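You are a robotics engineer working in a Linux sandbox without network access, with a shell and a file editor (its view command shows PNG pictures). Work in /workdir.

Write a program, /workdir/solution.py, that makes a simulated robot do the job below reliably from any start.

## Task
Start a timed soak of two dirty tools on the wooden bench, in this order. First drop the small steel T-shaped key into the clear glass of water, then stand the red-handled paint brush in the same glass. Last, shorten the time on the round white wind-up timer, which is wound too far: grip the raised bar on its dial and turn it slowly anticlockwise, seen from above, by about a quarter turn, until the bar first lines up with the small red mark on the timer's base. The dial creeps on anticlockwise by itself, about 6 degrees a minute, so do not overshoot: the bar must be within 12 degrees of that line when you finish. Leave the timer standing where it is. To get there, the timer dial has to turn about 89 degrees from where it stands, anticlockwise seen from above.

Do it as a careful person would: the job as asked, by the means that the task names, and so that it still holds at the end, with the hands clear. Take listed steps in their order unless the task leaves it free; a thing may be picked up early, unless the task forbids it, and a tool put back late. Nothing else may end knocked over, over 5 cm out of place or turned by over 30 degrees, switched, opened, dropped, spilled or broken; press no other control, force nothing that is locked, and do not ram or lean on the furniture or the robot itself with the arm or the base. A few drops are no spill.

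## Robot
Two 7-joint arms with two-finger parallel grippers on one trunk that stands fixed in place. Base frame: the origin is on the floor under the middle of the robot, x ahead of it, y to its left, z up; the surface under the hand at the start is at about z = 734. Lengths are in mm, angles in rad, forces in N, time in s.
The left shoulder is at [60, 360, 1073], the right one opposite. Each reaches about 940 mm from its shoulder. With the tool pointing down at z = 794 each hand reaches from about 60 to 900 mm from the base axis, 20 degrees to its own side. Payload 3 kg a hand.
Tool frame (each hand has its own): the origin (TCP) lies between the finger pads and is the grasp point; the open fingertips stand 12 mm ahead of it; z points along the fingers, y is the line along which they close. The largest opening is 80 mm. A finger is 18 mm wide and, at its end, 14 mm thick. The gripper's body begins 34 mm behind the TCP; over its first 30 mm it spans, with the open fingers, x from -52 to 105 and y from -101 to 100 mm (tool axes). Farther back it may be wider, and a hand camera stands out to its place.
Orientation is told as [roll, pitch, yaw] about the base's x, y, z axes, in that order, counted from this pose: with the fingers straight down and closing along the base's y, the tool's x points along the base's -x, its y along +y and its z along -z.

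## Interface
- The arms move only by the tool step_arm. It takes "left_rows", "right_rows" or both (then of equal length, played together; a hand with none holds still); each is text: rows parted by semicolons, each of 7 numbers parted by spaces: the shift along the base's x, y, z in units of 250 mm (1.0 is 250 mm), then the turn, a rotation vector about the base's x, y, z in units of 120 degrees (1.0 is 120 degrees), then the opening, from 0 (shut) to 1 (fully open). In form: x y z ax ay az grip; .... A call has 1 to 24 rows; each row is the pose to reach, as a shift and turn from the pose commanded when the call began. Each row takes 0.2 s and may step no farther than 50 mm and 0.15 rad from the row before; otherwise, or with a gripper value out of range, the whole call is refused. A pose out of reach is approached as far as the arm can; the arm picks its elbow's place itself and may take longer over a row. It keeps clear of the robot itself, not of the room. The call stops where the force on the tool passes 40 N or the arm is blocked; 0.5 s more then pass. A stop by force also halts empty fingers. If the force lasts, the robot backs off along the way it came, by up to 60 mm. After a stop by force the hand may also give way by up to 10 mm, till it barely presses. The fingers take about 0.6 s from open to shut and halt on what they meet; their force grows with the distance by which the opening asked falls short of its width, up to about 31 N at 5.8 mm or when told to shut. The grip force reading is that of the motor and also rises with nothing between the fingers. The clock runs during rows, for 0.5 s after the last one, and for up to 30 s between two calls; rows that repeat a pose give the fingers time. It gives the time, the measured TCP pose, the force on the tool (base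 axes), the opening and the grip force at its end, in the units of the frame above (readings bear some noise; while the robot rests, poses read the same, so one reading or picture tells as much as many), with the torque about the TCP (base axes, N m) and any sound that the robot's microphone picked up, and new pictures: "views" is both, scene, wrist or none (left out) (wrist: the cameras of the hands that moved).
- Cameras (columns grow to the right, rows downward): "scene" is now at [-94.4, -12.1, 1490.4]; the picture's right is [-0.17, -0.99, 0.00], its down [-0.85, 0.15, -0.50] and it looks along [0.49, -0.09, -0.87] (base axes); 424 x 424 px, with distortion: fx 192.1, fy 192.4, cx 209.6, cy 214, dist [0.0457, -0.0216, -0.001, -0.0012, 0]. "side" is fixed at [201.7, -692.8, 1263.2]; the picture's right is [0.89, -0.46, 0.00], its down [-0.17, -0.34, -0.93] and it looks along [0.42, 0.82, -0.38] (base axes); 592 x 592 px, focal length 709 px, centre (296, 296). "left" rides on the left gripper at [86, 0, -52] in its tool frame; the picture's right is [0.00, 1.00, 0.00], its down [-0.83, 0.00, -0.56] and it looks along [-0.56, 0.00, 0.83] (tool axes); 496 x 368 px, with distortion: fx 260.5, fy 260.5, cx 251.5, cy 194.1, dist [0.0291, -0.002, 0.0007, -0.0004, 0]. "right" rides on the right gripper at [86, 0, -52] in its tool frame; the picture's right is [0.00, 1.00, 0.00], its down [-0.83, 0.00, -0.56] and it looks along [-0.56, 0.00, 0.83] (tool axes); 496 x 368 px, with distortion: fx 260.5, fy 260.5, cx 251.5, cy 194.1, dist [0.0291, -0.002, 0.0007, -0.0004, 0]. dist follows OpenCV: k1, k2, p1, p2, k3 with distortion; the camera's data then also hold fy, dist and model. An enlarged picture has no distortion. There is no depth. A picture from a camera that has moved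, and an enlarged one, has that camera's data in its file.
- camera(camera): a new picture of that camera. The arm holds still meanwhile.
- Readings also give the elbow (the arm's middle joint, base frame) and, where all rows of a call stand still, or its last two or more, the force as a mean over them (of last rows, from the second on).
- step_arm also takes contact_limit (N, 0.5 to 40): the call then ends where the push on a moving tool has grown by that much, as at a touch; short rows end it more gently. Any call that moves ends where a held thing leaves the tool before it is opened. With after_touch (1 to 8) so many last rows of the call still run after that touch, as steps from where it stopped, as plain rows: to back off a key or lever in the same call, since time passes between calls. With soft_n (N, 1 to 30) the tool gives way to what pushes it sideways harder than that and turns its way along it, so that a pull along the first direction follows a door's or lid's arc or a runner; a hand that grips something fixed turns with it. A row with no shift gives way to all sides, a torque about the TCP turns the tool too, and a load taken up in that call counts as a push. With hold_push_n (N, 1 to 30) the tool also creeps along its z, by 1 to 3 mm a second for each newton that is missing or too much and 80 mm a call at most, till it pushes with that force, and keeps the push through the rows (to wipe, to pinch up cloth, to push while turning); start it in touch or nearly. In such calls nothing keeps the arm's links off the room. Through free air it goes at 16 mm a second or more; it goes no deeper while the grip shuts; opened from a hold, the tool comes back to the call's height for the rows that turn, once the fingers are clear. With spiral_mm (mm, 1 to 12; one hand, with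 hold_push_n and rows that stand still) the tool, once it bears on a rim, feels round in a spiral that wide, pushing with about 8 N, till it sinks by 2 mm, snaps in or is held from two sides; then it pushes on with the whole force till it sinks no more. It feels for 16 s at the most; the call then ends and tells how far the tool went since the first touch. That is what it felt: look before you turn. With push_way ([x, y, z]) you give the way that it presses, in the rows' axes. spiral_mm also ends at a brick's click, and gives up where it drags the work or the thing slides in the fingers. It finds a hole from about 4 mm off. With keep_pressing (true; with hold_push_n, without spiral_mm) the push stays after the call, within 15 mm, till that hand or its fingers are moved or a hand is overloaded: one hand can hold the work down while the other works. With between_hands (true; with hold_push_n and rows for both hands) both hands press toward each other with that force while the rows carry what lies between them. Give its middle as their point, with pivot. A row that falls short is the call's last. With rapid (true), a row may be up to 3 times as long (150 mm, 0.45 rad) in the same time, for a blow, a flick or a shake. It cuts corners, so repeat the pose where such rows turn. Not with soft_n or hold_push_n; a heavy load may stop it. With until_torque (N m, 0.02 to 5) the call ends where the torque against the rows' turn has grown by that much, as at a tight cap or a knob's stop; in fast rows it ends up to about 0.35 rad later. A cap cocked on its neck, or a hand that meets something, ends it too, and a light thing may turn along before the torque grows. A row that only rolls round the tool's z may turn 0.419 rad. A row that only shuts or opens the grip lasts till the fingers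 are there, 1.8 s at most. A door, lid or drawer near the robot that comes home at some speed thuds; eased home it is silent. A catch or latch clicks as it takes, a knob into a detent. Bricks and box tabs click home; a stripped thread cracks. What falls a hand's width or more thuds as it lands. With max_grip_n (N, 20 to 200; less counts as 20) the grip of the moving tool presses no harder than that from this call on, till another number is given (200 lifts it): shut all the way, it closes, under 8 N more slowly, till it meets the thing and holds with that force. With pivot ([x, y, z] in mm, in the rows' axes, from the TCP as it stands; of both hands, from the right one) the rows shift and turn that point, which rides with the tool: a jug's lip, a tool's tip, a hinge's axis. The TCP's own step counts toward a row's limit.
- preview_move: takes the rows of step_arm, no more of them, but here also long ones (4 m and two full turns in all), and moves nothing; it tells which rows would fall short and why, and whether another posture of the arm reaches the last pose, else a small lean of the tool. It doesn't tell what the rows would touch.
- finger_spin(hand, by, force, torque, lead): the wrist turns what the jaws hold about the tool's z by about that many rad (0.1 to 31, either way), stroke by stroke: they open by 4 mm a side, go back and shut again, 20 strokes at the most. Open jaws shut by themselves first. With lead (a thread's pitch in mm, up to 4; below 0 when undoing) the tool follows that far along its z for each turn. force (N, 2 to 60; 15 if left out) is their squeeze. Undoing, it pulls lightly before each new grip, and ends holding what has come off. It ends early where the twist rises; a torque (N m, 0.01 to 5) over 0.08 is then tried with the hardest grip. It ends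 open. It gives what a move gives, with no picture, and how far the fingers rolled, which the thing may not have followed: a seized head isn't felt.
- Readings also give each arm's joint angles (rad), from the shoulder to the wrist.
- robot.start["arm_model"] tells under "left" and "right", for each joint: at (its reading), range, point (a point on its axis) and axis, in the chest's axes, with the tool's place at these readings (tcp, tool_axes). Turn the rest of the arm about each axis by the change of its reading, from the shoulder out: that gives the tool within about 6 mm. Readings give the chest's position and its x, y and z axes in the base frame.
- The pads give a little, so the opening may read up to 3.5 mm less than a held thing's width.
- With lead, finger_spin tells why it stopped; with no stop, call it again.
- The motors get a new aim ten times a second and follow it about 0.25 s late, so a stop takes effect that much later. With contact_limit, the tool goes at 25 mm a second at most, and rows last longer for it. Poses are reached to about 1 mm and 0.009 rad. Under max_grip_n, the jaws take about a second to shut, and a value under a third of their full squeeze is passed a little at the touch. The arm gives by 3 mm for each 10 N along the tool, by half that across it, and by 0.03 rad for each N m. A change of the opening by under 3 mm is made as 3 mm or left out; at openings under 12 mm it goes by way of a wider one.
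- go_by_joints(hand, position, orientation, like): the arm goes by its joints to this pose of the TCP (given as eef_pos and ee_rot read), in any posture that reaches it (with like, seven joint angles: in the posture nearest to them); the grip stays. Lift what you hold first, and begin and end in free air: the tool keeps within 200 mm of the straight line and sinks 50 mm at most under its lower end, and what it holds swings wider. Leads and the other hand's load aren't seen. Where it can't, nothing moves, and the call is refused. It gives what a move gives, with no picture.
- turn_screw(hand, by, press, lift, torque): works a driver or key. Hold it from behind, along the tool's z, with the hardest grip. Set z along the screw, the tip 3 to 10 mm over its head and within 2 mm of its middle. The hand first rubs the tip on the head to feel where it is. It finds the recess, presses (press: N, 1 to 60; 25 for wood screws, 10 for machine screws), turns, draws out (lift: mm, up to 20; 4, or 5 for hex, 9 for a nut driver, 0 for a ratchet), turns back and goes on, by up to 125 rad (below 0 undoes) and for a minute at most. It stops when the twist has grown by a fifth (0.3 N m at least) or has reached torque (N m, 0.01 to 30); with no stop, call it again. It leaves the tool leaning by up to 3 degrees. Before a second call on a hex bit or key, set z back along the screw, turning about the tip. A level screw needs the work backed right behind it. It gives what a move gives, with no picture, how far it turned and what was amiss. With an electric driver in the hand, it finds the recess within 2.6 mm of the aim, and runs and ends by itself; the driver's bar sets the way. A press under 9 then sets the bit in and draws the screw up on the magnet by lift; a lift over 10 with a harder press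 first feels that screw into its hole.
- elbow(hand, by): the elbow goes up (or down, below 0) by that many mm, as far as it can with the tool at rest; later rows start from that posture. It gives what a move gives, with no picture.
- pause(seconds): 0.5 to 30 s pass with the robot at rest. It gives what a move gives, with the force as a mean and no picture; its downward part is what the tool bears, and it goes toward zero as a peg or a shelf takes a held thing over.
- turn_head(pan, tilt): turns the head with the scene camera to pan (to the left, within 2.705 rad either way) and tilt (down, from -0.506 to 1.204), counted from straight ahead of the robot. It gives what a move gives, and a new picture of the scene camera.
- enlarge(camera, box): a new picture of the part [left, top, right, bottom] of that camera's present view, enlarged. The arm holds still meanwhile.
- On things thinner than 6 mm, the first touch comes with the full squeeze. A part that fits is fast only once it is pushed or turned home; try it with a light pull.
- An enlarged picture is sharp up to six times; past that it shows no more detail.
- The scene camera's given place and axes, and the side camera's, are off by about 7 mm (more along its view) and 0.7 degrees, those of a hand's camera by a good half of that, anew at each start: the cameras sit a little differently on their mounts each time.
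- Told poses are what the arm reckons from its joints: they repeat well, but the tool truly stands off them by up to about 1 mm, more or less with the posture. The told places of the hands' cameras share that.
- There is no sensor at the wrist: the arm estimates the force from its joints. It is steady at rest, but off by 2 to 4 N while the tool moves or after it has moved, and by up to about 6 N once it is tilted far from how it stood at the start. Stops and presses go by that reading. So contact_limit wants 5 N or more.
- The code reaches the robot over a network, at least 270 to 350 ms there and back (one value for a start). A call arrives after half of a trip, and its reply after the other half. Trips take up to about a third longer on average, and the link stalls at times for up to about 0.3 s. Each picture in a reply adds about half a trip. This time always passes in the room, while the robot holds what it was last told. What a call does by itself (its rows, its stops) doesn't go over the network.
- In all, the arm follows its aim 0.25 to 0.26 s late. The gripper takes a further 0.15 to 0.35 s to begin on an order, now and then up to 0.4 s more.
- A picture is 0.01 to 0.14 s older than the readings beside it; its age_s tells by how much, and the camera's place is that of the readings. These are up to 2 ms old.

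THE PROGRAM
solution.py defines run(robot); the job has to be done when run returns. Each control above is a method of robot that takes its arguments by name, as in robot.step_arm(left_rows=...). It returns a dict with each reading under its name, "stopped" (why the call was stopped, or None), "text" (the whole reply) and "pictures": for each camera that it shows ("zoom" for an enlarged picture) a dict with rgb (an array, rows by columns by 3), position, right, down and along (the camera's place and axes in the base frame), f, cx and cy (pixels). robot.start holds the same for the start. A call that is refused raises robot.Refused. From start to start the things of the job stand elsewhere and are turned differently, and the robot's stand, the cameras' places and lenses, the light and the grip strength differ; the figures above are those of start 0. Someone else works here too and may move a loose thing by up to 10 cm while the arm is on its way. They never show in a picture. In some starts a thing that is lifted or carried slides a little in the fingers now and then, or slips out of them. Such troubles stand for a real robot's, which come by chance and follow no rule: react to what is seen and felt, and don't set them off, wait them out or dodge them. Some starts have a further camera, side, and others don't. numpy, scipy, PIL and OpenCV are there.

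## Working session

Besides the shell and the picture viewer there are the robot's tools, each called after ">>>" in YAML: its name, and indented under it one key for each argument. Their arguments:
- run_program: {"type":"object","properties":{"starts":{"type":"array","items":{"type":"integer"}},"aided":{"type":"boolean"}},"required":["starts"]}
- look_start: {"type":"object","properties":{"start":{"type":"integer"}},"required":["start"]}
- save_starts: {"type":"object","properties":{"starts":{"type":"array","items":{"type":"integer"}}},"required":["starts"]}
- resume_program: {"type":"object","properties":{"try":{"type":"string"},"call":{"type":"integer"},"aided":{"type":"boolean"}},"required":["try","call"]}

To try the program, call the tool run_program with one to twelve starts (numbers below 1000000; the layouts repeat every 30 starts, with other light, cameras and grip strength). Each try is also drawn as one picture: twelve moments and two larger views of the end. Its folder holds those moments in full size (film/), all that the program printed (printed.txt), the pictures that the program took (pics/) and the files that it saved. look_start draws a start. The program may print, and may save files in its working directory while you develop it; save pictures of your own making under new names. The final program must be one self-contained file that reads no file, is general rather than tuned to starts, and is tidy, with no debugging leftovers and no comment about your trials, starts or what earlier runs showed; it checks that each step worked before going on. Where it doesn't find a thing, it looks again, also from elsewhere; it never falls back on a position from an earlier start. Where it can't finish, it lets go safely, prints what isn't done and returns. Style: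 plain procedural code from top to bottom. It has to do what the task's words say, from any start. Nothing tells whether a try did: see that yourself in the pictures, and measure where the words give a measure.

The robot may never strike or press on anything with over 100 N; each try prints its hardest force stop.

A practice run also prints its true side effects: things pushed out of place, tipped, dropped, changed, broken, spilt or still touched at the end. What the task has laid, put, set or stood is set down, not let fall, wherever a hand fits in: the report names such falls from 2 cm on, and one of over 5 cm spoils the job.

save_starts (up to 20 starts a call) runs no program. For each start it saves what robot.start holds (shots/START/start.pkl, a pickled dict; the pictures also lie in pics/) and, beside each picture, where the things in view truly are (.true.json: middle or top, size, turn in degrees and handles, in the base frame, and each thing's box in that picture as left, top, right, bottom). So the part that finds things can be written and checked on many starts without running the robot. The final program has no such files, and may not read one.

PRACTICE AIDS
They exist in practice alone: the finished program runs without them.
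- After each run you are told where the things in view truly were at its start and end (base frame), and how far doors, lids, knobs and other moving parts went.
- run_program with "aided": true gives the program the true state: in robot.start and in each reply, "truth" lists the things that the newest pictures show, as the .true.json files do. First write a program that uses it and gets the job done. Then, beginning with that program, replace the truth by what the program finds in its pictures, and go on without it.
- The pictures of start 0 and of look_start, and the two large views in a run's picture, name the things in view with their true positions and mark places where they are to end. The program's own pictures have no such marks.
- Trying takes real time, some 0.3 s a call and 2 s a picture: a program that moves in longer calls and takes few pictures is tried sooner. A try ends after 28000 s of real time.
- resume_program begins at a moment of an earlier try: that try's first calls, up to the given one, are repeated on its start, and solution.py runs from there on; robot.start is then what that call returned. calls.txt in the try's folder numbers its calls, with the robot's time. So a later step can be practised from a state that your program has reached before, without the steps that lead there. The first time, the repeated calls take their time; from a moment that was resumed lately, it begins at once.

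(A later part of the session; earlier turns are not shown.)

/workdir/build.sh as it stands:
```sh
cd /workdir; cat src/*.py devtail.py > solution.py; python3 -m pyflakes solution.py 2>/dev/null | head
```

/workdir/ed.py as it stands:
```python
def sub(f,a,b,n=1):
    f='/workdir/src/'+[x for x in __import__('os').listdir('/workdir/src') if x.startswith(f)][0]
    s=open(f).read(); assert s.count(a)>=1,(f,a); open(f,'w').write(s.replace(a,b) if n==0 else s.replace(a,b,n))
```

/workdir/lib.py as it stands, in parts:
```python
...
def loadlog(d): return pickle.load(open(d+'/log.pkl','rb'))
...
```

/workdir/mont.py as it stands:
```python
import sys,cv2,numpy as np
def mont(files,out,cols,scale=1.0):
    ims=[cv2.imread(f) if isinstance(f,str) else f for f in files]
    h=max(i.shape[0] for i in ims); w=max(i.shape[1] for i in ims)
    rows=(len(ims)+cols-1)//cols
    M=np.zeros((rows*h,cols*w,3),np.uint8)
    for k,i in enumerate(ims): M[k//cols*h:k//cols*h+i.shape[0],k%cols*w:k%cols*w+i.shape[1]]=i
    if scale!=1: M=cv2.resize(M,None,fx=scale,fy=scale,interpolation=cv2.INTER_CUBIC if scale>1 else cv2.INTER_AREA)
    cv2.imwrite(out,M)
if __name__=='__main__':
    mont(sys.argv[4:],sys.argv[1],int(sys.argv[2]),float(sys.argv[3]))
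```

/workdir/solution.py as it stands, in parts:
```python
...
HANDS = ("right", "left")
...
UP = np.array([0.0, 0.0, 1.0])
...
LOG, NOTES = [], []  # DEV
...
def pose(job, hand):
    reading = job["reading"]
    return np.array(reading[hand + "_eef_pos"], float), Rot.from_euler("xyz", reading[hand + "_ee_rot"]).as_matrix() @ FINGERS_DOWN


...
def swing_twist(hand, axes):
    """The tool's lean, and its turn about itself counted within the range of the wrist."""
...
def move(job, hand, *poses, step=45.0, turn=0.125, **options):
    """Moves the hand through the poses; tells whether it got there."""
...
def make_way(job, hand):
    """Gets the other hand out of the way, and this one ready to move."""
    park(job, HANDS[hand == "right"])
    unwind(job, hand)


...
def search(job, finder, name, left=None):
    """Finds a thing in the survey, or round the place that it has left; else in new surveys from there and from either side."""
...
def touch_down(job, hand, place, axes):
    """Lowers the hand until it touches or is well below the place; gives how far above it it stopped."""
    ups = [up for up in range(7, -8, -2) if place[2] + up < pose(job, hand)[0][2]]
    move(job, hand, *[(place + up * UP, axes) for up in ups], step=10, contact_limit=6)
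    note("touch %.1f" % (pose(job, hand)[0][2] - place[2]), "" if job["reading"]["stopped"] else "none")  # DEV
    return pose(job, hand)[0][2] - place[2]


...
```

```bash
cd /workdir && cat src/e_find.py devtail.py ed.py; ls runs | tail -30; sh build.sh
```

```text
# Finding the things

def ring_scores(image, grid, inner, outer):
    """The image's mean over a ring round each cell, in each of eight sectors."""
    half = int(outer / grid["step"]) + 1
    x, y = np.mgrid[-half:half + 1, -half:half + 1] * grid["step"]
    ring = np.clip(np.minimum(np.hypot(x, y) - inner, outer - np.hypot(x, y)) / grid["step"] + 0.5, 0, 1)
    sector = np.round(np.arctan2(y, x) / (np.pi / 4)) % 8
    kernels = [ring * (sector == k) for k in range(8)]
    return np.array([cv2.filter2D(image, -1, kernel / kernel.sum(), borderType=cv2.BORDER_CONSTANT) for kernel in kernels])


def peak(scores, grid):
    cell = np.array(np.unravel_index(scores.argmax(), scores.shape))
    near = cell + combinations([-1, 0, 1], [-1, 0, 1]).T
    weights = sample(scores, near) - sample(scores, near).min() + 1e-9
    return cell_to_xy(grid, weights @ near / weights.sum()), scores.max()


def find_glass(job, views, grid, sectors=slice(1, 6)):
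    """The middle of the glass, by the thin ring of its rim; the sectors that count are ranked from the faintest."""
    layers = []
    for v in views:
        layer = top_view(v, v["tones"], grid, job["z"] + GLASS_HEIGHT - 1)
        grey = np.ascontiguousarray(layer[..., 0])
        line = cv2.morphologyEx(grey, cv2.MORPH_BLACKHAT, np.ones((7, 7))) + 0.5 * cv2.morphologyEx(grey, cv2.MORPH_TOPHAT, np.ones((7, 7)))
        layers.append(np.dstack([np.minimum(line / 0.35, 1), cv2.erode(np.ascontiguousarray(layer[..., 3]), np.ones((7, 7)))]))
    lines = median_layer(layers)[0][..., 0]
    r = GLASS_RADIUS - 1.5
    scores = ring_scores(lines, grid, r - 1, r + 1) - ring_scores(lines, grid, r + 3, r + 6)
    xy, score = peak(np.sort(scores, 0)[sectors].mean(0), grid)
    LOG[:] = [round(float(score), 2)]  # DEV
    return xy if score > 0.2 else None


def find_timer(job, views, grid):
    """The middle of the timer, by its white dial."""
    tones, count = usual_tones(views, grid, job["z"] + DIAL_TOP)
    white = (tones[..., 0] - 2 * np.abs(tones[..., 2])) * (count > 0)
    face = np.minimum(ring_scores(white, grid, DIAL_RADIUS - 4, DIAL_RADIUS - 1), ring_scores(white, grid, 5, DIAL_RADIUS - 4).min(0))
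    scores = face - ring_scores(white, grid, DIAL_RADIUS + 1, DIAL_RADIUS + 4)
    xy, score = peak(np.sort(scores, 0)[1:5].mean(0) * (ndi.minimum_filter(count, int(70 / grid["step"])) > 0), grid)
    LOG[:] = [round(float(score), 2)]  # DEV
    return xy if score > 0.5 else None


def key_pattern():
    """Points on and round the key, whose head lies toward +x, and their brightness and greyness."""
    u, v = np.mgrid[-38:38.1:1.0, -20:20.1:1.0]
    shaft, shank, head = [np.clip(np.minimum(np.minimum(u - a, b - u), half - np.abs(v)) + 0.5, 0, 1)
                          for a, b, half in ((-30.5, -6.5, 1.7), (-6.5, 24, 2.6), (24, 30.5, 13))]
    near = (ndi.distance_transform_edt(shaft + shank + head < 0.5) < 6) & ((u + v) % 2 == 0)
    patterns = [ndi.gaussian_filter(image, 0.9)[near] for image in (shank - 0.2 * shaft - head, -0.7 * shaft - shank - 0.7 * head)]
    return (u + 1j * v)[near], [unit(pattern - pattern.mean()) for pattern in patterns]


def key_likeness(tones, grid, places, pattern, every=1):
    """How well the key fits at each of the places (x, y, angle)."""
    points, (bright, grey) = pattern
    xy = places[:, :1] + 1j * places[:, 1:2] + np.exp(1j * places[:, 2:]) * points[::every]
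    cells = xy_to_cell(grid, np.stack([xy.real, xy.imag], -1))
    total = 0
    for channel, expected, share, noise in ((0, bright, 0.4, 0.03), (2, grey, 0.6, 0.008)):
        values = sample(tones[..., channel], cells)
        values -= values.mean(1, keepdims=True)
        total += share * values @ unit(expected[::every]) / np.sqrt((values ** 2 + noise ** 2).sum(1))
    return total


def find_key(job, views, grid, height=4.0):
    """The middle of the key and the direction of its head."""
    tones, count = usual_tones(views, grid, job["z"] + height)
    strip = cv2.morphologyEx(np.minimum(tones[..., 2], 0.3), cv2.MORPH_BLACKHAT, np.ones((11, 11)))
    strip *= ndi.minimum_filter(count, 11) >= min(len(views), 3)
    cells = np.argwhere((strip == ndi.maximum_filter(strip, 3)) & (strip > 0.02))
    cells = cells[np.argsort(-strip[tuple(cells.T)])[:250]]
    if len(cells) == 0:
        return None
    which, angle, along = combinations(range(len(cells)), np.radians(np.arange(0, 360, 10)), [-14, -6, 2])
    places = np.c_[cell_to_xy(grid, cells[which.astype(int)]) + along[:, None] * heading(angle)[:, :2], angle]
    pattern = key_pattern()
    places = places[np.argsort(-key_likeness(tones, grid, places, pattern, 5))[:12]]
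    for size in (2, 2, 1, 1, 0.5, 0.25):
        tried = places[:, None] + size * combinations([-1, 0, 1], [-1, 0, 1], [-0.04, 0, 0.04]).T
        scores = key_likeness(tones, grid, tried.reshape(-1, 3), pattern).reshape(len(places), -1)
        places = tried[np.arange(len(places)), scores.argmax(1)]
    x, y, angle = places[scores.max(1).argmax()]
    LOG[:] = [round(float(scores.max()), 2)]  # DEV
    return (np.array([x, y, job["z"] + height]), heading(angle)) if scores.max() > 0.6 else None


def redness(view):
    return ((view["tones"][..., 2] > 0.6) & (view["tones"][..., 1] > 0.5)).astype(np.uint8)


def handle_errors(views, depths, tip, axis, across):
    """How far (mm) the handle's two edges and its middle are, in each view, from fitting the red; hidden parts count little."""
    along = np.r_[np.arange(4, HANDLE_LENGTH - 3, 5), 0, 0, 0, [HANDLE_LENGTH] * 3]
    half = np.interp(along, *HANDLE_HALF_WIDTH) * ((along > 0) & (along < HANDLE_LENGTH))
    middles, errors = tip + along[:, None] * axis, []
    for view, depth in zip(views, depths):
        side = unit(np.cross(axis, middles[12] - view["p"]))
        reach = np.hypot(half * (side @ across), np.minimum(half, HANDLE_HALF_THICK) * (side @ np.cross(axis, across)))
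        points = middles + np.multiply.outer([-1, 1, 0], reach)[..., None] * side
        cells = project(view, points)[..., ::-1]
        seen = (sample(view["mask"], cells) > 254) & (cells > 1).all(-1) & (cells < np.array(depth.shape) - 2).all(-1)
        gaps = sample(depth, cells) * ((points - view["p"]) @ view["R"][:, 2]) / view["K"][0, 0]
        gaps[2] = np.maximum(gaps[2] + 0.7 * np.minimum(reach, 8), 0)
        hidden = np.clip((0.13 - sample(view["tones"][..., 2], cells)) / 0.08, 0, 1)
        errors.append(np.where(seen, gaps + hidden * (np.minimum(gaps, 1.5 + 0.1 * gaps) - gaps), np.nan))
    return np.hstack(errors)


def fit_brush(job, views, guesses):
    """The brush (tip of the handle, direction of the bristles, direction of its width) that fits the red best."""
    depths = [(ndi.distance_transform_edt(1 - red) - 0.5) * (1 - red) - (ndi.distance_transform_edt(red) - 0.5) * red for red in map(redness, views)]
    best = (0.42, None)
    for tip, axis, across in guesses:
        def brush(x):
            turn = Rot.from_rotvec(x[3:] / 60).as_matrix()
            return tip + x[:3] + 60 * (axis - turn @ axis), turn @ axis, turn @ across

        def misfit(x, scale):
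            errors = np.nan_to_num(handle_errors(views, depths, *brush(x)), nan=1).ravel()
            sideways = np.array([x[:3] @ across, x[3:] @ np.cross(axis, across)])
            return np.r_[np.sign(errors) * scale * np.sqrt(np.log1p((errors / scale) ** 2)), 0.02 * x, 0.5 * x[3:] @ axis, sideways]

        x = np.zeros(6)
        for scale in (8, 3, 1):
            x = least_squares(misfit, x, args=(scale,), max_nfev=12).x
        errors = handle_errors(views, depths, *brush(x))
        shares = (np.abs(np.nan_to_num(errors, nan=9)) < 1.5).sum(1) / np.where(np.isnan(errors), 0.25, 1).sum(1)
        score = min(shares[:2].mean(), shares[2])
        LOG.append(round(float(score), 2))  # DEV
        if score > best[0] and (brush(x)[0] + np.outer([0, BRUSH_LENGTH], brush(x)[1]))[:, 2].min() > job["z"] - 10:
            best = (score, brush(x))
    LOG[:] = [round(float(best[0]), 2)]  # DEV
    return best[1]


def find_brush(job, views, grid):
    """The brush, wherever most views see something long and red."""
    grid = make_grid(grid["low"], cell_to_xy(grid, grid["shape"]), 4.0)
    levels = job["z"] + np.arange(2, 190, 4.0)
    images = [np.dstack([redness(v), v["mask"] > 0]).astype(np.float32) for v in views]
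    votes = np.stack([sum(top_view(v, image, grid, z) for v, image in zip(views, images)) for z in levels], 2)
    labels, count = ndi.label(votes[..., 0] > np.maximum(2.5, 0.65 * votes[..., 1]), np.ones((3, 3, 3)))
    guesses = []
    for label in 1 + np.argsort(-np.bincount(labels.ravel(), minlength=2)[1:])[:min(count, 3)]:
        cells = np.argwhere(labels == label)
        points = np.c_[cell_to_xy(grid, cells[:, :2]), levels[cells[:, 2]]]
        axis = np.linalg.svd(points - points.mean(0), full_matrices=False)[2][0]
        if np.ptp(points @ axis) > 55:
            across = unit(np.cross(UP, axis) + 1e-6)
            guesses += [(points.mean(0) - 66 * way * axis, way * axis, way * across) for way in (1, -1)]
    return fit_brush(job, views, guesses)


def read_dial(job, view, xy):
    """From a close view of the timer: its axis, the bar's direction, and the red mark's direction if it shows."""
    xy = find_timer(job, [view], make_grid(xy - 62, xy + 62, 1.0))
    if xy is None:
        return None
    grid = make_grid(xy - 48, xy + 48, 0.25)
    grey = top_view(view, np.ascontiguousarray(view["tones"][..., 0]), grid, job["z"] + BAR_TOP)
    radius = np.linalg.norm(grid_xy(grid) - xy, axis=2)
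    dot = (radius < 6) & (grey < np.median(grey[radius < 20]) - 0.7)
    if dot.sum() < 40:
        return None
    centre = cell_to_xy(grid, ndi.center_of_mass(dot))
    angles = np.radians(np.arange(0, 180, 0.5))
    along, across = np.r_[-15:-3.9:0.5, 4:15.1:0.5], np.arange(-7, 7.1, 0.5)
    points = (centre[0] + 1j * centre[1]) + np.exp(1j * angles)[:, None, None] * (along[:, None] + 1j * across)
    section = sample(grey, xy_to_cell(grid, np.stack([points.real, points.imag], -1))).mean(1)
    bar = angles[(np.diff(section, axis=1) ** 2).sum(1).argmax()]
    offsets = grid_xy(grid) - centre
    red = (top_view(view, redness(view).astype(np.float32), grid, job["z"] + MARK_TOP) > 0.5) & (np.linalg.norm(offsets, axis=2) < 46)
    labels, _ = ndi.label(red)
    sizes = np.bincount(labels.ravel(), minlength=2)[1:] * grid["step"] ** 2
    sizes[sizes > 70] = 0
    x, y = offsets[labels == 1 + sizes.argmax()].mean(0) if sizes.max() > 5 else (0, 0)
    return centre, bar, np.arctan2(y, x) if 35 < np.hypot(x, y) < 43 else None




import pickle as _pickle, time as _time, traceback as _tb
class _Proxy:
    def __init__(s, robot):
        s._r = robot; s.start = robot.start; s.Refused = robot.Refused; s.log = [("start", {}, dict(robot.start))]
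    def __getattr__(s, name):
        def call(**kw):
            try:
                r = getattr(s._r, name)(**kw)
            except s._r.Refused as e:
                s.log.append((name, kw, "REFUSED " + str(e))); raise
            s.log.append((name, kw, dict(r)))
            return r
        return call
_run = run
def run(robot):
    p = _Proxy(robot)
    try:
        _run(p)
    except Exception:
        print(_tb.format_exc()[-700:])
    finally:
        _pickle.dump(p.log, open("log.pkl", "wb"))
        open("notes.txt", "w").write("; ".join(n for n in NOTES if n) + "\n")
def sub(f,a,b,n=1):
    f='/workdir/src/'+[x for x in __import__('os').listdir('/workdir/src') if x.startswith(f)][0]
    s=open(f).read(); assert s.count(a)>=1,(f,a); open(f,'w').write(s.replace(a,b) if n==0 else s.replace(a,b,n))
013_start150
014_start0
015_start110
015_start129
015_start132
015_start150
016_start132
016_start150
017_start150
018_start110
018_start129
018_start132
018_start150
019_start110
020_start110
021_start110
022_start181
022_start184
022_start187
022_start193
022_start194
022_start198
023_start190
023_start191
023_start195
023_start200
023_start203
023_start205
023_start206
023_start207
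```

>>> run_program:
  starts: [207,205,181,184]
  aided: true

```text
start 207: the program ran to its end; ended at 218 s after 110 calls; force stops 0; side effects: none; picture: runs/024_start207/film.png
truly, at the start (base frame, mm): small steel t key middle [683.0, -49.0, 738.0], turned 17.0 degrees; glass tumbler middle [589.0, -96.0, 780.0], turned 14.0 degrees; medium red paint brush middle [641.0, 66.0, 741.0], turned 31.0 degrees; timer dial middle [717.0, -163.0, 763.0], turned to 268.9 degrees (shut 0.0, open 330.0); black webbing strap middle [616.0, 211.0, 743.0], its own corners [[614.0, 84.0, 735.0], [606.0, 244.0, 747.0], [587.0, 268.0, 741.0], [584.0, 91.0, 735.0]], 88% lying open; pale grey light switch middle [627.0, 248.0, 740.0], turned -73.0 degrees; keyboard power slider middle [676.0, -245.0, 751.0], slid to 0.0 (shut 0.0, open 5.0); brown capacitor middle [690.0, -265.0, 757.0], turned -64.0 degrees; brown capacitor middle [699.0, -261.0, 757.0], turned -63.0 degrees; grey aaa battery middle [691.0, -211.0, 747.0], turned -63.0 degrees; black aerial middle [570.0, 400.0, 740.0], turned -90.0 degrees; green aaa battery middle [711.0, -250.0, 747.0], turned -63.0 degrees; round wind-up timer middle [717.0, -163.0, 747.0], turned -63.0 degrees; black and red screwdriver middle [661.0, -432.0, 749.0], turned -53.0 degrees; black power adapter middle [651.0, 11.0, 749.0], turned 176.0 degrees; black keyboard middle [696.0, -321.0, 745.0], turned -63.0 degrees
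truly, at the end (base frame, mm): small steel t key middle [588.0, -95.0, 750.0], turned -45.0 degrees; glass tumbler middle [589.0, -96.0, 780.0], turned 14.0 degrees; medium red paint brush middle [566.0, -69.0, 832.0], turned -49.0 degrees; timer dial middle [717.0, -163.0, 763.0], turned to 181.0 degrees (shut 0.0, open 330.0); junction box lid middle [582.0, -509.0, 758.0], turned -134.0 degrees; white junction box middle [579.0, -505.0, 745.0], turned -134.0 degrees; black and red screwdriver middle [661.0, -432.0, 749.0], turned -53.0 degrees; blue plastic clip middle [599.0, -648.0, 744.0], turned -90.0 degrees; round yellow sticker middle [746.0, 420.0, 762.0], its own corners [[735.0, 431.0, 762.0], [735.0, 409.0, 762.0], [761.0, 409.0, 762.0], [761.0, 431.0, 762.0]], 100% lying open; black keyboard middle [696.0, -321.0, 745.0], turned -63.0 degrees; pale grey light switch middle [627.0, 248.0, 740.0], turned -73.0 degrees; white power adapter middle [746.0, 421.0, 748.0], turned -90.0 degrees; clear case lid middle [752.0, -550.0, 760.0], turned to -0.0 degrees (shut 0.0, open 150.0); brown capacitor middle [690.0, -265.0, 757.0], turned -64.0 degrees; small black speaker middle [744.0, -544.0, 746.0], turned 174.0 degrees; keyboard power slider middle [676.0, -245.0, 751.0], slid to 0.0 (shut 0.0, open 5.0)
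truly, parts that move: timer dial turns from 0 (shut) to 330 (open) degrees: 268.9 at the start, 181 to 268.9 on the way, 181 at the end; keyboard power slider slides from 0 (shut) to 5 (open) mm: 0 at the start, 0 to 0 on the way, 0 at the end; clear case lid turns from 0 (shut) to 150 (open) degrees: -0 at the start, -0 to -0 on the way, -0 at the end; keyboard battery spring slides from 0 (shut) to 6 (open) mm: 2.6 at the start, 2.6 to 2.6 on the way, 2.6 at the end; perfume bottle sprayer slides from 0 (shut) to 2 (open) mm: -0 at the start, -0 to -0 on the way, -0 at the end; carriage guide rod slides from 0 (shut) to 26 (open) mm: 0 at the start, 0 to 0 on the way, 0 at the end

start 205: the program ran to its end; ended at 199 s after 99 calls; force stops 0; side effects: none; picture: runs/024_start205/film.png
truly, at the start (base frame, mm): small steel t key middle [667.0, -11.0, 738.0], turned 90.0 degrees; glass tumbler middle [595.0, -8.0, 780.0], turned -90.0 degrees; medium red paint brush middle [641.0, 116.0, 741.0], turned 31.0 degrees; timer dial middle [717.0, -113.0, 763.0], turned to 268.9 degrees (shut 0.0, open 330.0); black and red screwdriver middle [661.0, -382.0, 749.0], turned -53.0 degrees; brown capacitor middle [690.0, -215.0, 757.0], turned -64.0 degrees; keyboard power slider middle [676.0, -195.0, 751.0], slid to 0.0 (shut 0.0, open 5.0); black webbing strap middle [617.0, 261.0, 743.0], its own corners [[614.0, 134.0, 735.0], [606.0, 294.0, 747.0], [587.0, 318.0, 741.0], [584.0, 141.0, 735.0]], 88% lying open; brown capacitor middle [699.0, -211.0, 757.0], turned -63.0 degrees; black keyboard middle [696.0, -271.0, 745.0], turned -63.0 degrees; junction box lid middle [582.0, -459.0, 758.0], turned -134.0 degrees; pale grey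 light switch middle [627.0, 298.0, 740.0], turned -73.0 degrees; green aaa battery middle [711.0, -200.0, 747.0], turned -63.0 degrees; grey aaa battery middle [691.0, -161.0, 747.0], turned -63.0 degrees; white junction box middle [579.0, -455.0, 745.0], turned -134.0 degrees; black aerial middle [570.0, 450.0, 740.0], turned -90.0 degrees
truly, at the end (base frame, mm): small steel t key middle [594.0, -9.0, 750.0], turned 73.0 degrees; glass tumbler middle [595.0, -8.0, 780.0], turned -90.0 degrees; medium red paint brush middle [577.0, 19.0, 828.0], turned -56.0 degrees; timer dial middle [718.0, -111.0, 763.0], turned to 182.5 degrees (shut 0.0, open 330.0); junction box lid middle [582.0, -459.0, 758.0], turned -134.0 degrees; black aerial middle [570.0, 450.0, 740.0], turned -90.0 degrees; white junction box middle [579.0, -455.0, 745.0], turned -134.0 degrees; black and red screwdriver middle [661.0, -382.0, 749.0], turned -53.0 degrees; blue plastic clip middle [599.0, -598.0, 744.0], turned -90.0 degrees; white card insert middle [630.0, 610.0, 763.0], turned -167.0 degrees; pale grey light switch middle [627.0, 298.0, 740.0], turned -73.0 degrees; black trim bar middle [688.0, 557.0, 741.0], turned -159.0 degrees; black webbing strap middle [617.0, 262.0, 743.0], its own corners [[614.0, 134.0, 735.0], [606.0, 295.0, 747.0], [587.0, 318.0, 741.0], [584.0, 141.0, 735.0]], 88% lying open; round yellow sticker middle [746.0, 470.0, 762.0], its own corners [[735.0, 481.0, 762.0], [735.0, 459.0, 762.0], [761.0, 459.0, 762.0], [761.0, 481.0, 762.0]], 100% lying open; clear case lid middle [752.0, -500.0, 760.0], turned to -0.0 degrees (shut 0.0, open 150.0); small black speaker middle [744.0, -494.0, 746.0], turned 174.0 degrees
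truly, parts that move: timer dial turns from 0 (shut) to 330 (open) degrees: 268.9 at the start, 182.5 to 268.9 on the way, 182.5 at the end; keyboard power slider slides from 0 (shut) to 5 (open) mm: 0 at the start, 0 to 0 on the way, 0 at the end; clear case lid turns from 0 (shut) to 150 (open) degrees: -0 at the start, -0 to -0 on the way, -0 at the end; keyboard battery spring slides from 0 (shut) to 6 (open) mm: 2.6 at the start, 2.6 to 2.6 on the way, 2.6 at the end; carriage guide rod slides from 0 (shut) to 26 (open) mm: 0 at the start, 0 to 0 on the way, 0 at the end

start 181: the program ran to its end; ended at 204 s after 101 calls; force stops 0; side effects: none; picture: runs/024_start181/film.png
truly, at the start (base frame, mm): small steel t key middle [602.0, -79.0, 738.0], turned -5.0 degrees; glass tumbler middle [595.0, -8.0, 780.0], turned -90.0 degrees; medium red paint brush middle [641.0, 117.0, 741.0], turned 31.0 degrees; timer dial middle [717.0, -113.0, 763.0], turned to 268.9 degrees (shut 0.0, open 330.0); black webbing strap middle [616.0, 262.0, 743.0], its own corners [[614.0, 135.0, 735.0], [606.0, 295.0, 747.0], [587.0, 318.0, 741.0], [584.0, 142.0, 735.0]], 88% lying open; pale grey light switch middle [627.0, 298.0, 740.0], turned -73.0 degrees; keyboard power slider middle [676.0, -195.0, 751.0], slid to 0.0 (shut 0.0, open 5.0); brown capacitor middle [690.0, -215.0, 757.0], turned -64.0 degrees; big led bulb middle [720.0, 115.0, 766.0], turned -76.0 degrees; brown capacitor middle [699.0, -210.0, 757.0], turned -63.0 degrees; black power adapter middle [651.0, 61.0, 749.0], turned 176.0 degrees; black and red screwdriver middle [661.0, -382.0, 749.0], turned -53.0 degrees; grey aaa battery middle [691.0, -161.0, 747.0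], turned -63.0 degrees; green aaa battery middle [711.0, -200.0, 747.0], turned -63.0 degrees; black keyboard middle [696.0, -271.0, 745.0], turned -63.0 degrees; blue bottle opener middle [746.0, 257.0, 736.0], turned -150.0 degrees
truly, at the end (base frame, mm): small steel t key middle [594.0, -7.0, 750.0], turned -91.0 degrees; glass tumbler middle [595.0, -8.0, 780.0], turned -90.0 degrees; medium red paint brush middle [581.0, 25.0, 833.0], turned -67.0 degrees; timer dial middle [717.0, -112.0, 763.0], turned to 181.4 degrees (shut 0.0, open 330.0); junction box lid middle [582.0, -459.0, 758.0], turned -134.0 degrees; black aerial middle [570.0, 450.0, 740.0], turned -90.0 degrees; white junction box middle [579.0, -455.0, 745.0], turned -134.0 degrees; black and red screwdriver middle [661.0, -382.0, 749.0], turned -53.0 degrees; blue plastic clip middle [599.0, -598.0, 744.0], turned -90.0 degrees; white card insert middle [630.0, 610.0, 763.0], turned -167.0 degrees; pale grey light switch middle [627.0, 298.0, 740.0], turned -73.0 degrees; black webbing strap middle [616.0, 262.0, 743.0], its own corners [[614.0, 135.0, 735.0], [606.0, 295.0, 747.0], [587.0, 318.0, 741.0], [584.0, 142.0, 735.0]], 88% lying open; black trim bar middle [688.0, 557.0, 741.0], turned -159.0 degrees; round yellow sticker middle [746.0, 470.0, 762.0], its own corners [[735.0, 481.0, 762.0], [735.0, 459.0, 762.0], [761.0, 459.0, 762.0], [761.0, 481.0, 762.0]], 100% lying open; clear case lid middle [752.0, -500.0, 760.0], turned to -0.0 degrees (shut 0.0, open 150.0); small black speaker middle [744.0, -494.0, 746.0], turned 174.0 degrees
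truly, parts that move: timer dial turns from 0 (shut) to 330 (open) degrees: 268.9 at the start, 181.4 to 268.9 on the way, 181.4 at the end; keyboard power slider slides from 0 (shut) to 5 (open) mm: 0 at the start, 0 to 0 on the way, 0 at the end; clear case lid turns from 0 (shut) to 150 (open) degrees: -0 at the start, -0 to -0 on the way, -0 at the end; keyboard battery spring slides from 0 (shut) to 6 (open) mm: 2.6 at the start, 2.6 to 2.6 on the way, 2.6 at the end; carriage guide rod slides from 0 (shut) to 26 (open) mm: 0 at the start, 0 to 0 on the way, 0 at the end

start 184: the program ran to its end; ended at 210 s after 98 calls; force stops 0; side effects: none; picture: runs/024_start184/film.png
truly, at the start (base frame, mm): small steel t key middle [586.0, -30.0, 738.0], turned 5.0 degrees; glass tumbler middle [595.0, 42.0, 780.0], turned -90.0 degrees; medium red paint brush middle [641.0, 166.0, 741.0], turned 31.0 degrees; timer dial middle [717.0, -63.0, 763.0], turned to 268.8 degrees (shut 0.0, open 330.0); black and red screwdriver middle [661.0, -332.0, 749.0], turned -53.0 degrees; brown capacitor middle [690.0, -165.0, 757.0], turned -64.0 degrees; brown capacitor middle [699.0, -161.0, 757.0], turned -63.0 degrees; keyboard power slider middle [676.0, -145.0, 751.0], slid to 0.0 (shut 0.0, open 5.0); black keyboard middle [696.0, -221.0, 745.0], turned -63.0 degrees; green aaa battery middle [711.0, -150.0, 747.0], turned -63.0 degrees; junction box lid middle [582.0, -409.0, 758.0], turned -134.0 degrees; grey aaa battery middle [691.0, -111.0, 747.0], turned -63.0 degrees; white junction box middle [579.0, -405.0, 745.0], turned -134.0 degrees; carriage guide rod middle [791.0, -245.0, 752.0], slid to 0.0 (shut 0.0, open 26.0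); round wind-up timer middle [717.0, -63.0, 747.0], turned -63.0 degrees; black lens carriage middle [798.0, -175.0, 748.0], turned -90.0 degrees
truly, at the end (base frame, mm): small steel t key middle [594.0, 41.0, 750.0], turned 39.0 degrees; glass tumbler middle [595.0, 42.0, 780.0], turned -90.0 degrees; medium red paint brush middle [577.0, 70.0, 829.0], turned -57.0 degrees; timer dial middle [718.0, -62.0, 763.0], turned to 182.1 degrees (shut 0.0, open 330.0); junction box lid middle [582.0, -409.0, 758.0], turned -134.0 degrees; white junction box middle [579.0, -405.0, 745.0], turned -134.0 degrees; black aerial middle [570.0, 500.0, 740.0], turned -90.0 degrees; blue plastic clip middle [599.0, -548.0, 744.0], turned -90.0 degrees; pale grey light switch middle [627.0, 348.0, 740.0], turned -73.0 degrees; black webbing strap middle [617.0, 312.0, 743.0], its own corners [[614.0, 184.0, 735.0], [606.0, 345.0, 747.0], [587.0, 368.0, 741.0], [584.0, 191.0, 735.0]], 88% lying open; black and red screwdriver middle [661.0, -332.0, 749.0], turned -53.0 degrees; clear case lid middle [752.0, -450.0, 760.0], turned to -0.0 degrees (shut 0.0, open 150.0); round yellow sticker middle [746.0, 520.0, 762.0], its own corners [[735.0, 531.0, 762.0], [735.0, 509.0, 762.0], [761.0, 509.0, 762.0], [761.0, 531.0, 762.0]], 100% lying open; white card insert middle [630.0, 660.0, 763.0], turned -167.0 degrees; small black speaker middle [744.0, -444.0, 746.0], turned 174.0 degrees; black trim bar middle [688.0, 607.0, 741.0], turned -159.0 degrees
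truly, parts that move: timer dial turns from 0 (shut) to 330 (open) degrees: 268.8 at the start, 182.1 to 268.8 on the way, 182.1 at the end; keyboard power slider slides from 0 (shut) to 5 (open) mm: 0 at the start, 0 to 0 on the way, 0 at the end; carriage guide rod slides from 0 (shut) to 26 (open) mm: 0 at the start, 0 to 0 on the way, 0 at the end; clear case lid turns from 0 (shut) to 150 (open) degrees: -0 at the start, -0 to -0 on the way, -0 at the end; keyboard battery spring slides from 0 (shut) to 6 (open) mm: 2.6 at the start, 2.6 to 2.6 on the way, 2.6 at the end
```

```bash
cd /workdir && for s in 207 205 181 184; do echo "== $s"; cat runs/024_start$s/notes.txt runs/024_start$s/printed.txt; done
```

```text
== 207

KEY t47 [683,-48,737] [0.83]; r m5 s66; a4 s10 p0 y207 o18 r4; seen [-0,-0] [0.83]; touch 1.8; w 4.7 F34 up0.1; glass [-1,1] [0.68]; drop [-60,-35] r30; rim [1,-0] [0.72]; in [1,1] [0.83]; 
BRUSH t88 [556,16,738] [0.73]; r m9 s124; a24 s12 p-5 y43 o31 r5; seen 3.6 [0.94]; touch 1.7; w 17.9 F34 up-0.4; glass [1,-1] [0.83]; lean 120; watch 170; watch 120; held [-8,-5,19] [0.85]; rim [0,2] [0.72]; low 10; low 10; held [2,-1,-4] [0.68]; rim [0,2] [0.6]; end [7,-15,21]; end [12,-17,17]; 
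DIAL t158 [717,-163] [44,117]; r m19 s107; q1 p0 sh1.0 r13; touch 1.8; w 37.1; T -0.09 F [1.1, -0.7, 29.8] z-0.1; 
DIAL t186 [714,-165] [92,119]; r m29 s111; q0 p0 sh1.0 r15; touch 1.6; w 4.7; T -0.2 F [-1.7, 0.5, 29.6] z-0.2; 
DIAL t215 [717,-164] [118,119]
== 205

KEY t46 [667,-11,739] [0.82]; r m-8 s26 try2; a4 s-40 p-18 y49 o30 r-3; seen [-0,-0] [0.8]; touch -0.6; w 4.8 F30 up1.5; glass [0,0] [0.46]; drop [30,-45] r23; rim [-0,1] [0.89]; in [-1,1] [0.85]; 
BRUSH t92 [558,65,741] [0.72]; r m7 s52; a30 s20 p-15 y52 o31 r3; seen 3.4 [0.94]; touch -0.3; w 18.6 F30 up0.0; glass [0,0] [0.57]; lean 120; watch 170; watch 120; held [-11,-6,11] [0.87]; rim [-1,-0] [0.7]; low 8; held [-4,-2,-5] [0.68]; rim [-1,-0] [0.54]; end [9,-17,13]; end [14,-21,14]; 
DIAL t161 [718,-113] [44,117]; r m29 s91; q0 p0 sh1.0 r13; touch -0.1; w 4.8; T -0.03 F [-1.6, 0.0, 28.6] z-1.6; 
DIAL t194 [718,-111] [116,119]
== 181

KEY t46 [602,-77,740] [0.82]; l m-5 s25 try3; a4 s-30 p-18 y-35 o25 r-1; seen [-0,-1] [0.82]; touch -1.5; w 4.8 F24 up1.2; glass [1,-1] [0.65]; drop [-45,-45] r18; rim [-1,-1] [0.68]; in [-1,0] [0.83]; 
BRUSH t93 [558,66,742] [0.64]; r m6 s56; a27 s24 p-15 y55 o34 r3; seen 6.6 [0.95]; touch -5.0; w 18.0 F24 up0.0; glass [-1,-2] [0.5]; lean 120; watch 170; watch 120; held [-11,2,17] [0.86]; rim [-0,2] [0.7]; low 9; held [1,-2,-3] [0.73]; rim [0,0] [0.57]; end [7,-14,17]; end [10,-21,17]; 
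DIAL t167 [716,-115] [44,117]; r m29 s94; q0 p0 sh1.0 r13; touch -5.0 none; w 4.8; T 0.11 F [-5.0, -0.6, 29.0] z-6.6; 
DIAL t200 [716,-115] [116,118]
== 184

KEY t48 [586,-29,739] [0.81]; l m-0 s153; a-8 s30 p-27 y215 o25 r6; seen [-1,1] [0.81]; touch -0.7; w 1.9 F38 up1.4; glass [-0,1] [0.47]; drop [0,0] r51; rim [0,-1] [0.67]; in [-2,-1] [0.85]; 
BRUSH t94 [557,115,741] [0.64]; r m6 s23; a27 s24 p-15 y56 o34 r3; seen 2.1 [0.95]; touch -0.8; w 17.9 F37 up-0.3; glass [1,-0] [0.67]; lean 120; watch 170; watch 120; held [-6,6,2] [0.89]; rim [-1,-0] [0.72]; low 1 none; held [1,-0,-7] [0.69]; rim [-1,-1] [0.47]; end [10,-18,12]; end [14,-22,13]; 
DIAL t172 [717,-62] [46,117]; r m29 s73; q0 p0 sh1.0 r14; touch -0.4; w 4.5; T 0.06 F [0.9, 0.6, 31.8] z-2.3; 
DIAL t206 [717,-61] [116,119]
```

```bash
cd /workdir && for d in runs/01[5-9]_* runs/02*; do python3 - "$d" <<'E'
import sys,re
d=sys.argv[1]
try: t=open(d+'/notes.txt').read()
except Exception: sys.exit()
z=re.search(r'KEY t\d+ \[\d+,-?\d+,(\d+)\]',t)
out=[]
for line in t.split('\n'):
    m=re.findall(r'touch (-?[\d.]+)( none)?',line)
    if m: out.append(line[0]+':'+','.join(a+('n' if b else '') for a,b in m))
print(d[5:], int(z.group(1))-738 if z else None, ' '.join(out))
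E
done; cat calls.py rep.py blocked.py
```

```text
015_start110 1 K:-0.8 B:-0.9 D:-1.0n D:-1.2n D:-1.0 D:-0.8
015_start129 1 K:-0.6 B:25.7 B:0.5 D:0.0n D:0.1n D:0.0n D:0.1
015_start132 1 K:2.1 K:2.2 K:2.3 K:2.4 B:11.0 B:4.2 B:0.4 B:-0.0 D:-0.7n D:-0.6 D:-0.6n D:-0.5
015_start150 1 K:0.5 K:0.4 B:0.4 B:-0.2 B:0.1 D:-0.3
017_start150 None 
018_start110 2 K:-1.3 B:-1.2 D:-1.4 D:-1.6
018_start129 0 K:1.0 K:0.6 B:0.6 D:0.9
018_start132 1 K:-1.3 K:-0.9 B:-0.9 D:-1.0
018_start150 1 K:-0.6 B:-0.7 D:-0.5
022_start181 2 K:-1.3
022_start184 1 K:-0.4 B:-0.3 D:-0.6
022_start187 1 K:-0.9 B:-1.2 D:-1.2
022_start193 1 K:-0.7 B:-0.4 D:-0.5
022_start194 0 K:0.2 B:0.5 D:0.5
022_start198 1 K:-1.2 B:-0.6 D:-0.6
023_start190 1 K:-0.3 B:-0.6 D:-0.7 D:-0.5
023_start191 2 K:-2.1 B:-1.9 D:-2.2
023_start195 1 K:-0.4 B:-0.5 D:-0.3
023_start200 1 K:-0.6 B:-0.6 D:-0.8 D:-0.7
023_start203 0 K:0.4 B:0.5 D:0.6
023_start205 1 K:41.8 K:5.5 K:3.2 K:5.7 K:5.9 K:5.7 K:-0.6,-1.1 B:-0.7 D:-0.9
023_start206 1 K:-0.7 B:-0.4 B:-0.5 D:-0.5
023_start207 -2 K:2.3 K:2.2 B:136.0n B:2.2,-3.5 B:2.6 B:2.5,-3.2
024_start181 2 K:-1.5 B:-5.0 D:-5.0n
024_start184 1 K:-0.7 B:-0.8 D:-0.4
024_start205 1 K:-0.6 B:-0.3 D:-0.1
024_start207 -1 K:1.8 B:1.7 D:1.8 D:1.6
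from lib import *
L=loadlog(sys.argv[1]); a,b=int(sys.argv[2]),int(sys.argv[3]); key=sys.argv[4] if len(sys.argv)>4 else None
for i in range(a,min(b+1,len(L))):
    n,kw,r=L[i]
    if isinstance(r,str): print(i,r); continue
    h='left' if 'left_rows' in kw or kw.get('camera')=='left' else 'right'
    if n=='step_arm':
        job={'reading':r}; p,A=pose(job,h)
        T=[t for t in r.get('truth') or [] if key and key in t['name']]
        print(i,r['t'],h[0],len(kw[h+'_rows'].split(';')),p,np.degrees(swing_twist(h,A)).round(),'w',r[h+'_gripper_width'],'j7',r[h+'_joint angles'][6],(r['stopped'] or '')[:70],*([((np.array(T[0]['centre'])-p)@A),T[0]['yaw'],T[0]['tilt']] if T else []))
    else: print(i,n,kw.get('camera',''),r['text'][:150] if n=='preview_move' else '')
from lib import *
def track(d,names=('steel t key','glass tumbler','paint brush','timer dial','wind-up','led bulb','black power')):
    L=loadlog(d); last={}; t=0
    for i,(n,kw,r) in enumerate(L):
        if isinstance(r,str): print(i,r[:200]); continue
        t=r.get('t',t)
        for x in r.get('truth') or []:
            for k in names:
                if k in x['name']:
                    st=np.array([*x['centre'],x.get('yaw',0),x.get('tilt',0),(x.get('now',0)+t/10 if 'now' in x else 0)])
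                    if k in last and np.abs(st-last[k]).max()>2.5: print(' ',i,t,k,st[:5] if 'now' not in x else (st[:3],x['now']))
                    if k not in last or np.abs(st-last[k]).max()>2.5: last[k]=st
if __name__=='__main__': track(sys.argv[1])
from lib import *
def box_dist(P,t):
    c=np.array(t['centre']); s=np.array(t['size'])/2; R=Rot.from_euler('z',t['yaw'],degrees=True).as_matrix()
    q=np.abs((P-c)@R)-s
for d in sys.argv[1:]:
    L=loadlog(d); T={}
    for i,(n,kw,r) in enumerate(L):
        if isinstance(r,str): continue
        for t in r.get('truth') or []: T[t['name']]=t
        if n=='step_arm' and r['stopped'] and 'left the tool' not in r['stopped']:
            h='left' if 'left_rows' in kw else 'right'; job={'reading':r,'z':734.,'handle':[],'glass':np.array(T['glass tumbler']['centre'][:2])}
            p,A=pose(job,h)
            if p[2]-734-tcp_height(np.arccos(-A[2,2]))<3 or abs(p[2]-779)<3 and np.linalg.norm(p[:2]-T['timer dial']['centre'][:2])<9: continue
            B=np.vstack([body_points(),finger_points(np.array([width(job,h)]))[0]]); P=placed(B,p,A)
            g=room_from_glass(job,P[:,None]); out=[('glass',g.min(),B[g.argmin()])]
            for k,t in T.items():
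                if 'size' in t and 'yaw' in t and 'glass' not in k:
                    g=box_dist(P,t); out.append((k[-10:],g.min(),B[g.argmin()]))
            out.sort(key=lambda x:x[1])
            print(d[-8:],i,p,np.degrees(swing_twist(h,A)).round(),r[h+'_contact_force'],r['stopped'][28:62],[(k,round(float(g),1),b.round().tolist()) for k,g,b in out[:2]])
```

```bash
cd /workdir && python3 - <<'E'
from lib import *
L=loadlog('runs/024_start181')
for i,(n,kw,r) in enumerate(L):
    if n=='step_arm' and 'contact_limit' in kw:
        h='left' if 'left_rows' in kw else 'right'
        print(i,h,L[i-1][2].get(h+'_eef_pos'),L[i-1][2].get(h+'_contact_force'),'->',r[h+'_eef_pos'],r[h+'_contact_force'],r['stopped'], 'next', L[i+1][2].get(h+'_eef_pos'),L[i+1][2].get(h+'_contact_force'))
E
```

```text
36 left [604.2, -78.4, 866.0] [1.1, -3.0, -0.2] -> [604.5, -78.4, 749.0] [-0.6, -3.7, 1.1] stopped in row 18 (left hand): the force on the tool changed by as much as was asked; the commanded pose now lies on the row's line, as far along as the tool got next [604.5, -78.6, 749.1] [-1.2, -3.0, 0.5]
44 left [597.7, -15.3, 876.9] [-2.1, -3.5, -1.7] -> [597.3, -15.6, 839.5] [-2.5, -3.9, -1.0] None next None None
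56 right [573.2, 77.6, 865.9] [-0.9, -2.0, 1.0] -> [572.8, 76.2, 745.2] [-0.5, -0.7, 1.7] stopped in row 18 (right hand): the force on the tool changed by as much as was asked; the commanded pose now lies on the row's line, as far along as the tool got next [579.2, 80.6, 747.4] [-1.3, -1.9, 2.3]
74 right [576.3, 21.8, 1014.8] [-1.1, 0.1, 1.1] -> [569.3, 35.1, 915.9] [-1.3, 2.1, 1.0] stopped in row 16 (right hand): the force on the tool changed by as much as was asked; the commanded pose now lies on the row's line, as far along as the tool got next None None
89 right [715.8, -114.8, 865.3] [-0.6, 0.2, 1.4] -> [716.3, -114.8, 774.2] [-1.3, -0.6, 6.0] None next [715.6, -114.7, 774.4] [0.0, -0.8, 4.4]
```

```bash
cd /workdir && cp -r src old/src_v3 && cat x6.py | head -30; python3 calls.py runs/023_start207 55 66 brush; python3 - <<'E'
from lib import *
L=loadlog('runs/023_start207')
print(L[0][2]['right_joint angles'])
for i in range(56,66): print(i, L[i][2].get('right_joint angles'))
E
sed -n 58,68p runs/023_start207/calls.txt | cut -c1-150
```

```text
def run(robot):
    job=dict(robot=robot,reading=robot.start,opening={'right':0.,'left':80.},z=734.)
    h='right'
    def st():
        T={t['name']:t for t in robot.camera(camera='right')['truth']}
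        return np.array([T['timer dial']['now'],T['round wind-up timer']['yaw'],*T['timer dial']['centre'][:2]])
    def turn(vec,n,**opt):
        rows=';'.join('0 0 0 %.5f %.5f %.5f 0'%tuple(np.array(vec)*(k+1)/n/np.radians(120)) for k in range(n))
        job['reading']=robot.step_arm(right_rows=rows,hold_push_n=30,keep_pressing=True,**opt)
    turn([0,0,0],6,soft_n=3)
    for tilt in ((0,0),(.02,0),(-.02,0),(0,.02),(0,-.02),(.04,0),(-.04,0),(0,.04),(0,-.04)):
        turn([*tilt,0],3); r=job['reading']; T0=r['right_torque']; rot=r['right_ee_rot']
        a=st(); turn([0,0,0.35],9); b=st(); turn([0,0,-0.35],9); c=st()
        print(tilt,T0[:2],rot,'| base %.0f %.0f'%(b[1]-a[1],c[1]-b[1]),c[2:],job['reading']['right_contact_force'])
        turn([-tilt[0],-tilt[1],0],3)
58 107.1 s camera
59 108.5 s step_arm
60 110.0 s step_arm
61 112.8 s step_arm
62 113.1 s enlarge
63 116.9 s preview_move
64 117.1 s preview_move
65 117.4 s preview_move
66 117.7 s preview_move
67 119.0 s step_arm
68 119.3 s preview_moveTraceback (most recent call last):
  File "/workdir/calls.py", line 2, in <module>
    L=loadlog(sys.argv[1]); a,b=int(sys.argv[2]),int(sys.argv[3]); key=sys.argv[4] if len(sys.argv)>4 else None
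  File "/workdir/lib.py", line 13, in loadlog
    def loadlog(d): return pickle.load(open(d+'/log.pkl','rb'))
                                       ~~~~^^^^^^^^^^^^^^^^^^^
FileNotFoundError: [Errno 2] No such file or directory: 'runs/023_start207/log.pkl'
Traceback (most recent call last):
  File "<stdin>", line 2, in <module>
  File "/workdir/lib.py", line 13, in loadlog
    def loadlog(d): return pickle.load(open(d+'/log.pkl','rb'))
                                       ~~~~^^^^^^^^^^^^^^^^^^^
FileNotFoundError: [Errno 2] No such file or directory: 'runs/023_start207/log.pkl'
```

```bash
cd /workdir && python3 - <<'E'
from ed import sub
sub('g','''    """Lowers the hand until it touches or is well below the place; gives how far above it it stopped."""
    ups = [up for up in range(7, -8, -2) if place[2] + up < pose(job, hand)[0][2]]
''','''    """Lowers the hand until it touches or is well below the place; tells whether nothing blocked its way there."""
    ups = [up for up in range(7, -10, -2) if place[2] + up < pose(job, hand)[0][2]]
''')
sub('g','''    return pose(job, hand)[0][2] - place[2]


def holds''','''    if pose(job, hand)[0][2] < place[2] + 3.2 + 0.5 * len(job["blocked"]):
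        return True
    job["blocked"].append((place, axes))
    return False


def holds''')
sub('g','np.linalg.norm(choices["place"] - place, axis=1) < 8','np.linalg.norm(choices["start"] - place, axis=1) < 8')
sub('g','''        miss = touch_down(job, hand, start, axes)
        if miss > 3.2:
            job["blocked"].append((place, axes))
            break
        move(job, hand, (place + max(miss + 0.2, -3) * UP, axes), step=4)
''','''        if not touch_down(job, hand, start, axes):
            break
        move(job, hand, (np.r_[place[:2], pose(job, hand)[0][2] + 0.2], axes), step=4)
''')
sub('g','if -5.5 < touch_down(job, hand, place - 1.5 * UP, axes) < 3.5:','if touch_down(job, hand, place - UP, axes):')
sub('g','''    left, job["blocked"] = None, []
''','''    left = None
''')
sub('b','like=list(job["robot"].start[hand + "_joint angles"]))','like=job["posture"][hand])')
sub('z','''"grasp": None, "blocked": [], "load"''','''"posture": {hand: list(robot.start[hand + "_joint angles"]) for hand in HANDS},
           "grasp": None, "load"''')
sub('z','''            steps[0][0](job)
''','''            job["blocked"] = []
            steps[0][0](job)
''')
E
cat > x7.py <<'E'
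def run(robot):
    job=dict(robot=robot,reading=robot.start,opening={'right':80.,'left':80.},z=734.,wall=(np.array([1.,0]),830.),
             posture={'right':[0.086, 0.058, 0.065, 1.805, -0.002, 1.279, 0.15],'left':[0.202, 0.0, 0.086, 1.953, 0.0, 1.187, 0.288]})
    job['reading']=robot.pause(seconds=0.5)
    for h in HANDS: print(h, pose(job,h)[0], np.degrees(swing_twist(h,pose(job,h)[1])), job['reading'][h+'_joint angles'])
    make_way(job,'right')
    for h in HANDS: print(h, pose(job,h)[0], np.degrees(swing_twist(h,pose(job,h)[1])), job['reading'][h+'_joint angles'])
    print(job['reading']['text'][:400], NOTES)
E
cat src/[a-y]_*.py x7.py > solution.py
```

```text
(no output)
```

>>> resume_program:
  try: "023_start207"
  call: 62
  aided: true

```text
start 207: the program ran to its end; ended at 122 s after 4 calls; force stops 0; side effects: none; picture: runs/025_start207/film.png
truly, at the start (base frame, mm): small steel t key middle [683.0, -49.0, 738.0], turned 17.0 degrees; glass tumbler middle [589.0, -96.0, 780.0], turned 14.0 degrees; medium red paint brush middle [641.0, 66.0, 741.0], turned 31.0 degrees; timer dial middle [717.0, -163.0, 763.0], turned to 268.9 degrees (shut 0.0, open 330.0); black webbing strap middle [616.0, 211.0, 743.0], its own corners [[614.0, 84.0, 735.0], [606.0, 244.0, 747.0], [587.0, 268.0, 741.0], [584.0, 91.0, 735.0]], 88% lying open; pale grey light switch middle [627.0, 248.0, 740.0], turned -73.0 degrees; keyboard power slider middle [676.0, -245.0, 751.0], slid to 0.0 (shut 0.0, open 5.0); brown capacitor middle [690.0, -265.0, 757.0], turned -64.0 degrees; brown capacitor middle [699.0, -261.0, 757.0], turned -63.0 degrees; grey aaa battery middle [691.0, -211.0, 747.0], turned -63.0 degrees; black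 aerial middle [570.0, 400.0, 740.0], turned -90.0 degrees; green aaa battery middle [711.0, -250.0, 747.0], turned -63.0 degrees; round wind-up timer middle [717.0, -163.0, 747.0], turned -63.0 degrees; black and red screwdriver middle [661.0, -432.0, 749.0], turned -53.0 degrees; black power adapter middle [651.0, 11.0, 749.0], turned 176.0 degrees; black keyboard middle [696.0, -321.0, 745.0], turned -63.0 degrees
truly, at the end (base frame, mm): small steel t key middle [588.0, -97.0, 750.0], turned 9.0 degrees; glass tumbler middle [589.0, -96.0, 780.0], turned 14.0 degrees; medium red paint brush middle [641.0, 66.0, 741.0], turned 31.0 degrees; timer dial middle [717.0, -163.0, 763.0], turned to 256.7 degrees (shut 0.0, open 330.0); black aerial middle [570.0, 400.0, 740.0], turned -90.0 degrees; keyboard battery spring middle [680.0, -189.0, 746.0], slid to 2.6 (shut 0.0, open 6.0); round wind-up timer middle [717.0, -163.0, 747.0], turned -63.0 degrees; black power adapter middle [651.0, 11.0, 749.0], turned 176.0 degrees; grey aaa battery middle [691.0, -211.0, 747.0], turned -63.0 degrees; keyboard power slider middle [676.0, -245.0, 751.0], slid to 0.0 (shut 0.0, open 5.0); white card insert middle [630.0, 560.0, 763.0], turned -167.0 degrees; brown capacitor middle [690.0, -265.0, 757.0], turned -64.0 degrees; brown capacitor middle [699.0, -261.0, 757.0], turned -63.0 degrees; green aaa battery middle [711.0, -250.0, 747.0], turned -63.0 degrees; big led bulb middle [720.0, 65.0, 766.0], turned -76.0 degrees; black trim bar middle [688.0, 507.0, 741.0], turned -159.0 degrees
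truly, parts that move: timer dial turns from 0 (shut) to 330 (open) degrees: 268.9 at the start, 256.7 to 268.9 on the way, 256.7 at the end; keyboard power slider slides from 0 (shut) to 5 (open) mm: 0 at the start, 0 to 0 on the way, 0 at the end; clear case lid turns from 0 (shut) to 150 (open) degrees: -0 at the start, -0 to -0 on the way, -0 at the end; carriage guide rod slides from 0 (shut) to 26 (open) mm: 0 at the start, 0 to 0 on the way, 0 at the end; keyboard battery spring slides from 0 (shut) to 6 (open) mm: 2.6 at the start, 2.6 to 2.6 on the way, 2.6 at the end
right [ 548.7 -116.4  900.2] [  8.33232207 -17.10102066 206.47580836] [0.89, 0.536, -0.6, 1.854, -2.546, -0.567, -0.518]
left [ 501.6  449.6 1054.1] [-4.94329275e-02 -3.63525801e-01 -1.49084191e+02] [-1.004, -0.38, 0.761, 2.407, 0.305, 1.031, -3.04]
right [ 589.8 -115.9 1054.5] [2.01826535e-01 4.40737200e-02 4.60086828e+01] [-0.099, 0.14, 0.553, 1.96, -0.08, 1.063, -0.316]
left [ 490.1  449.7 1054.1] [ 9.83689923e-02  5.87772638e-02 -1.49140914e+02] [-0.986, -0.414, 0.737, 2.436, 0.316, 1.044, -3.058]
t: 121.8
left_eef_pos: [490.1, 449.7, 1054.1]
left_ee_rot: [-0.002, 0.0, -2.603]
left_contact_force: [0.2, -0.7, 0.5]
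left_torque: [0.11, 0.3, -0.08]
left_gripper_width: 80.0
left_grip_force: 0.0
left_joint angles: [-0.986, -0.414, 0.737, 2.436, 0.316, 1.044, -3.058]
left_elbow: [67.1, 270.1, 1387.1]
right_eef_pos: [589.8, -115.9, 1054.5]
right_ee_rot: [0.003, -0.002, 0.803]
right_contact_force: [ ['UNWIND']
```

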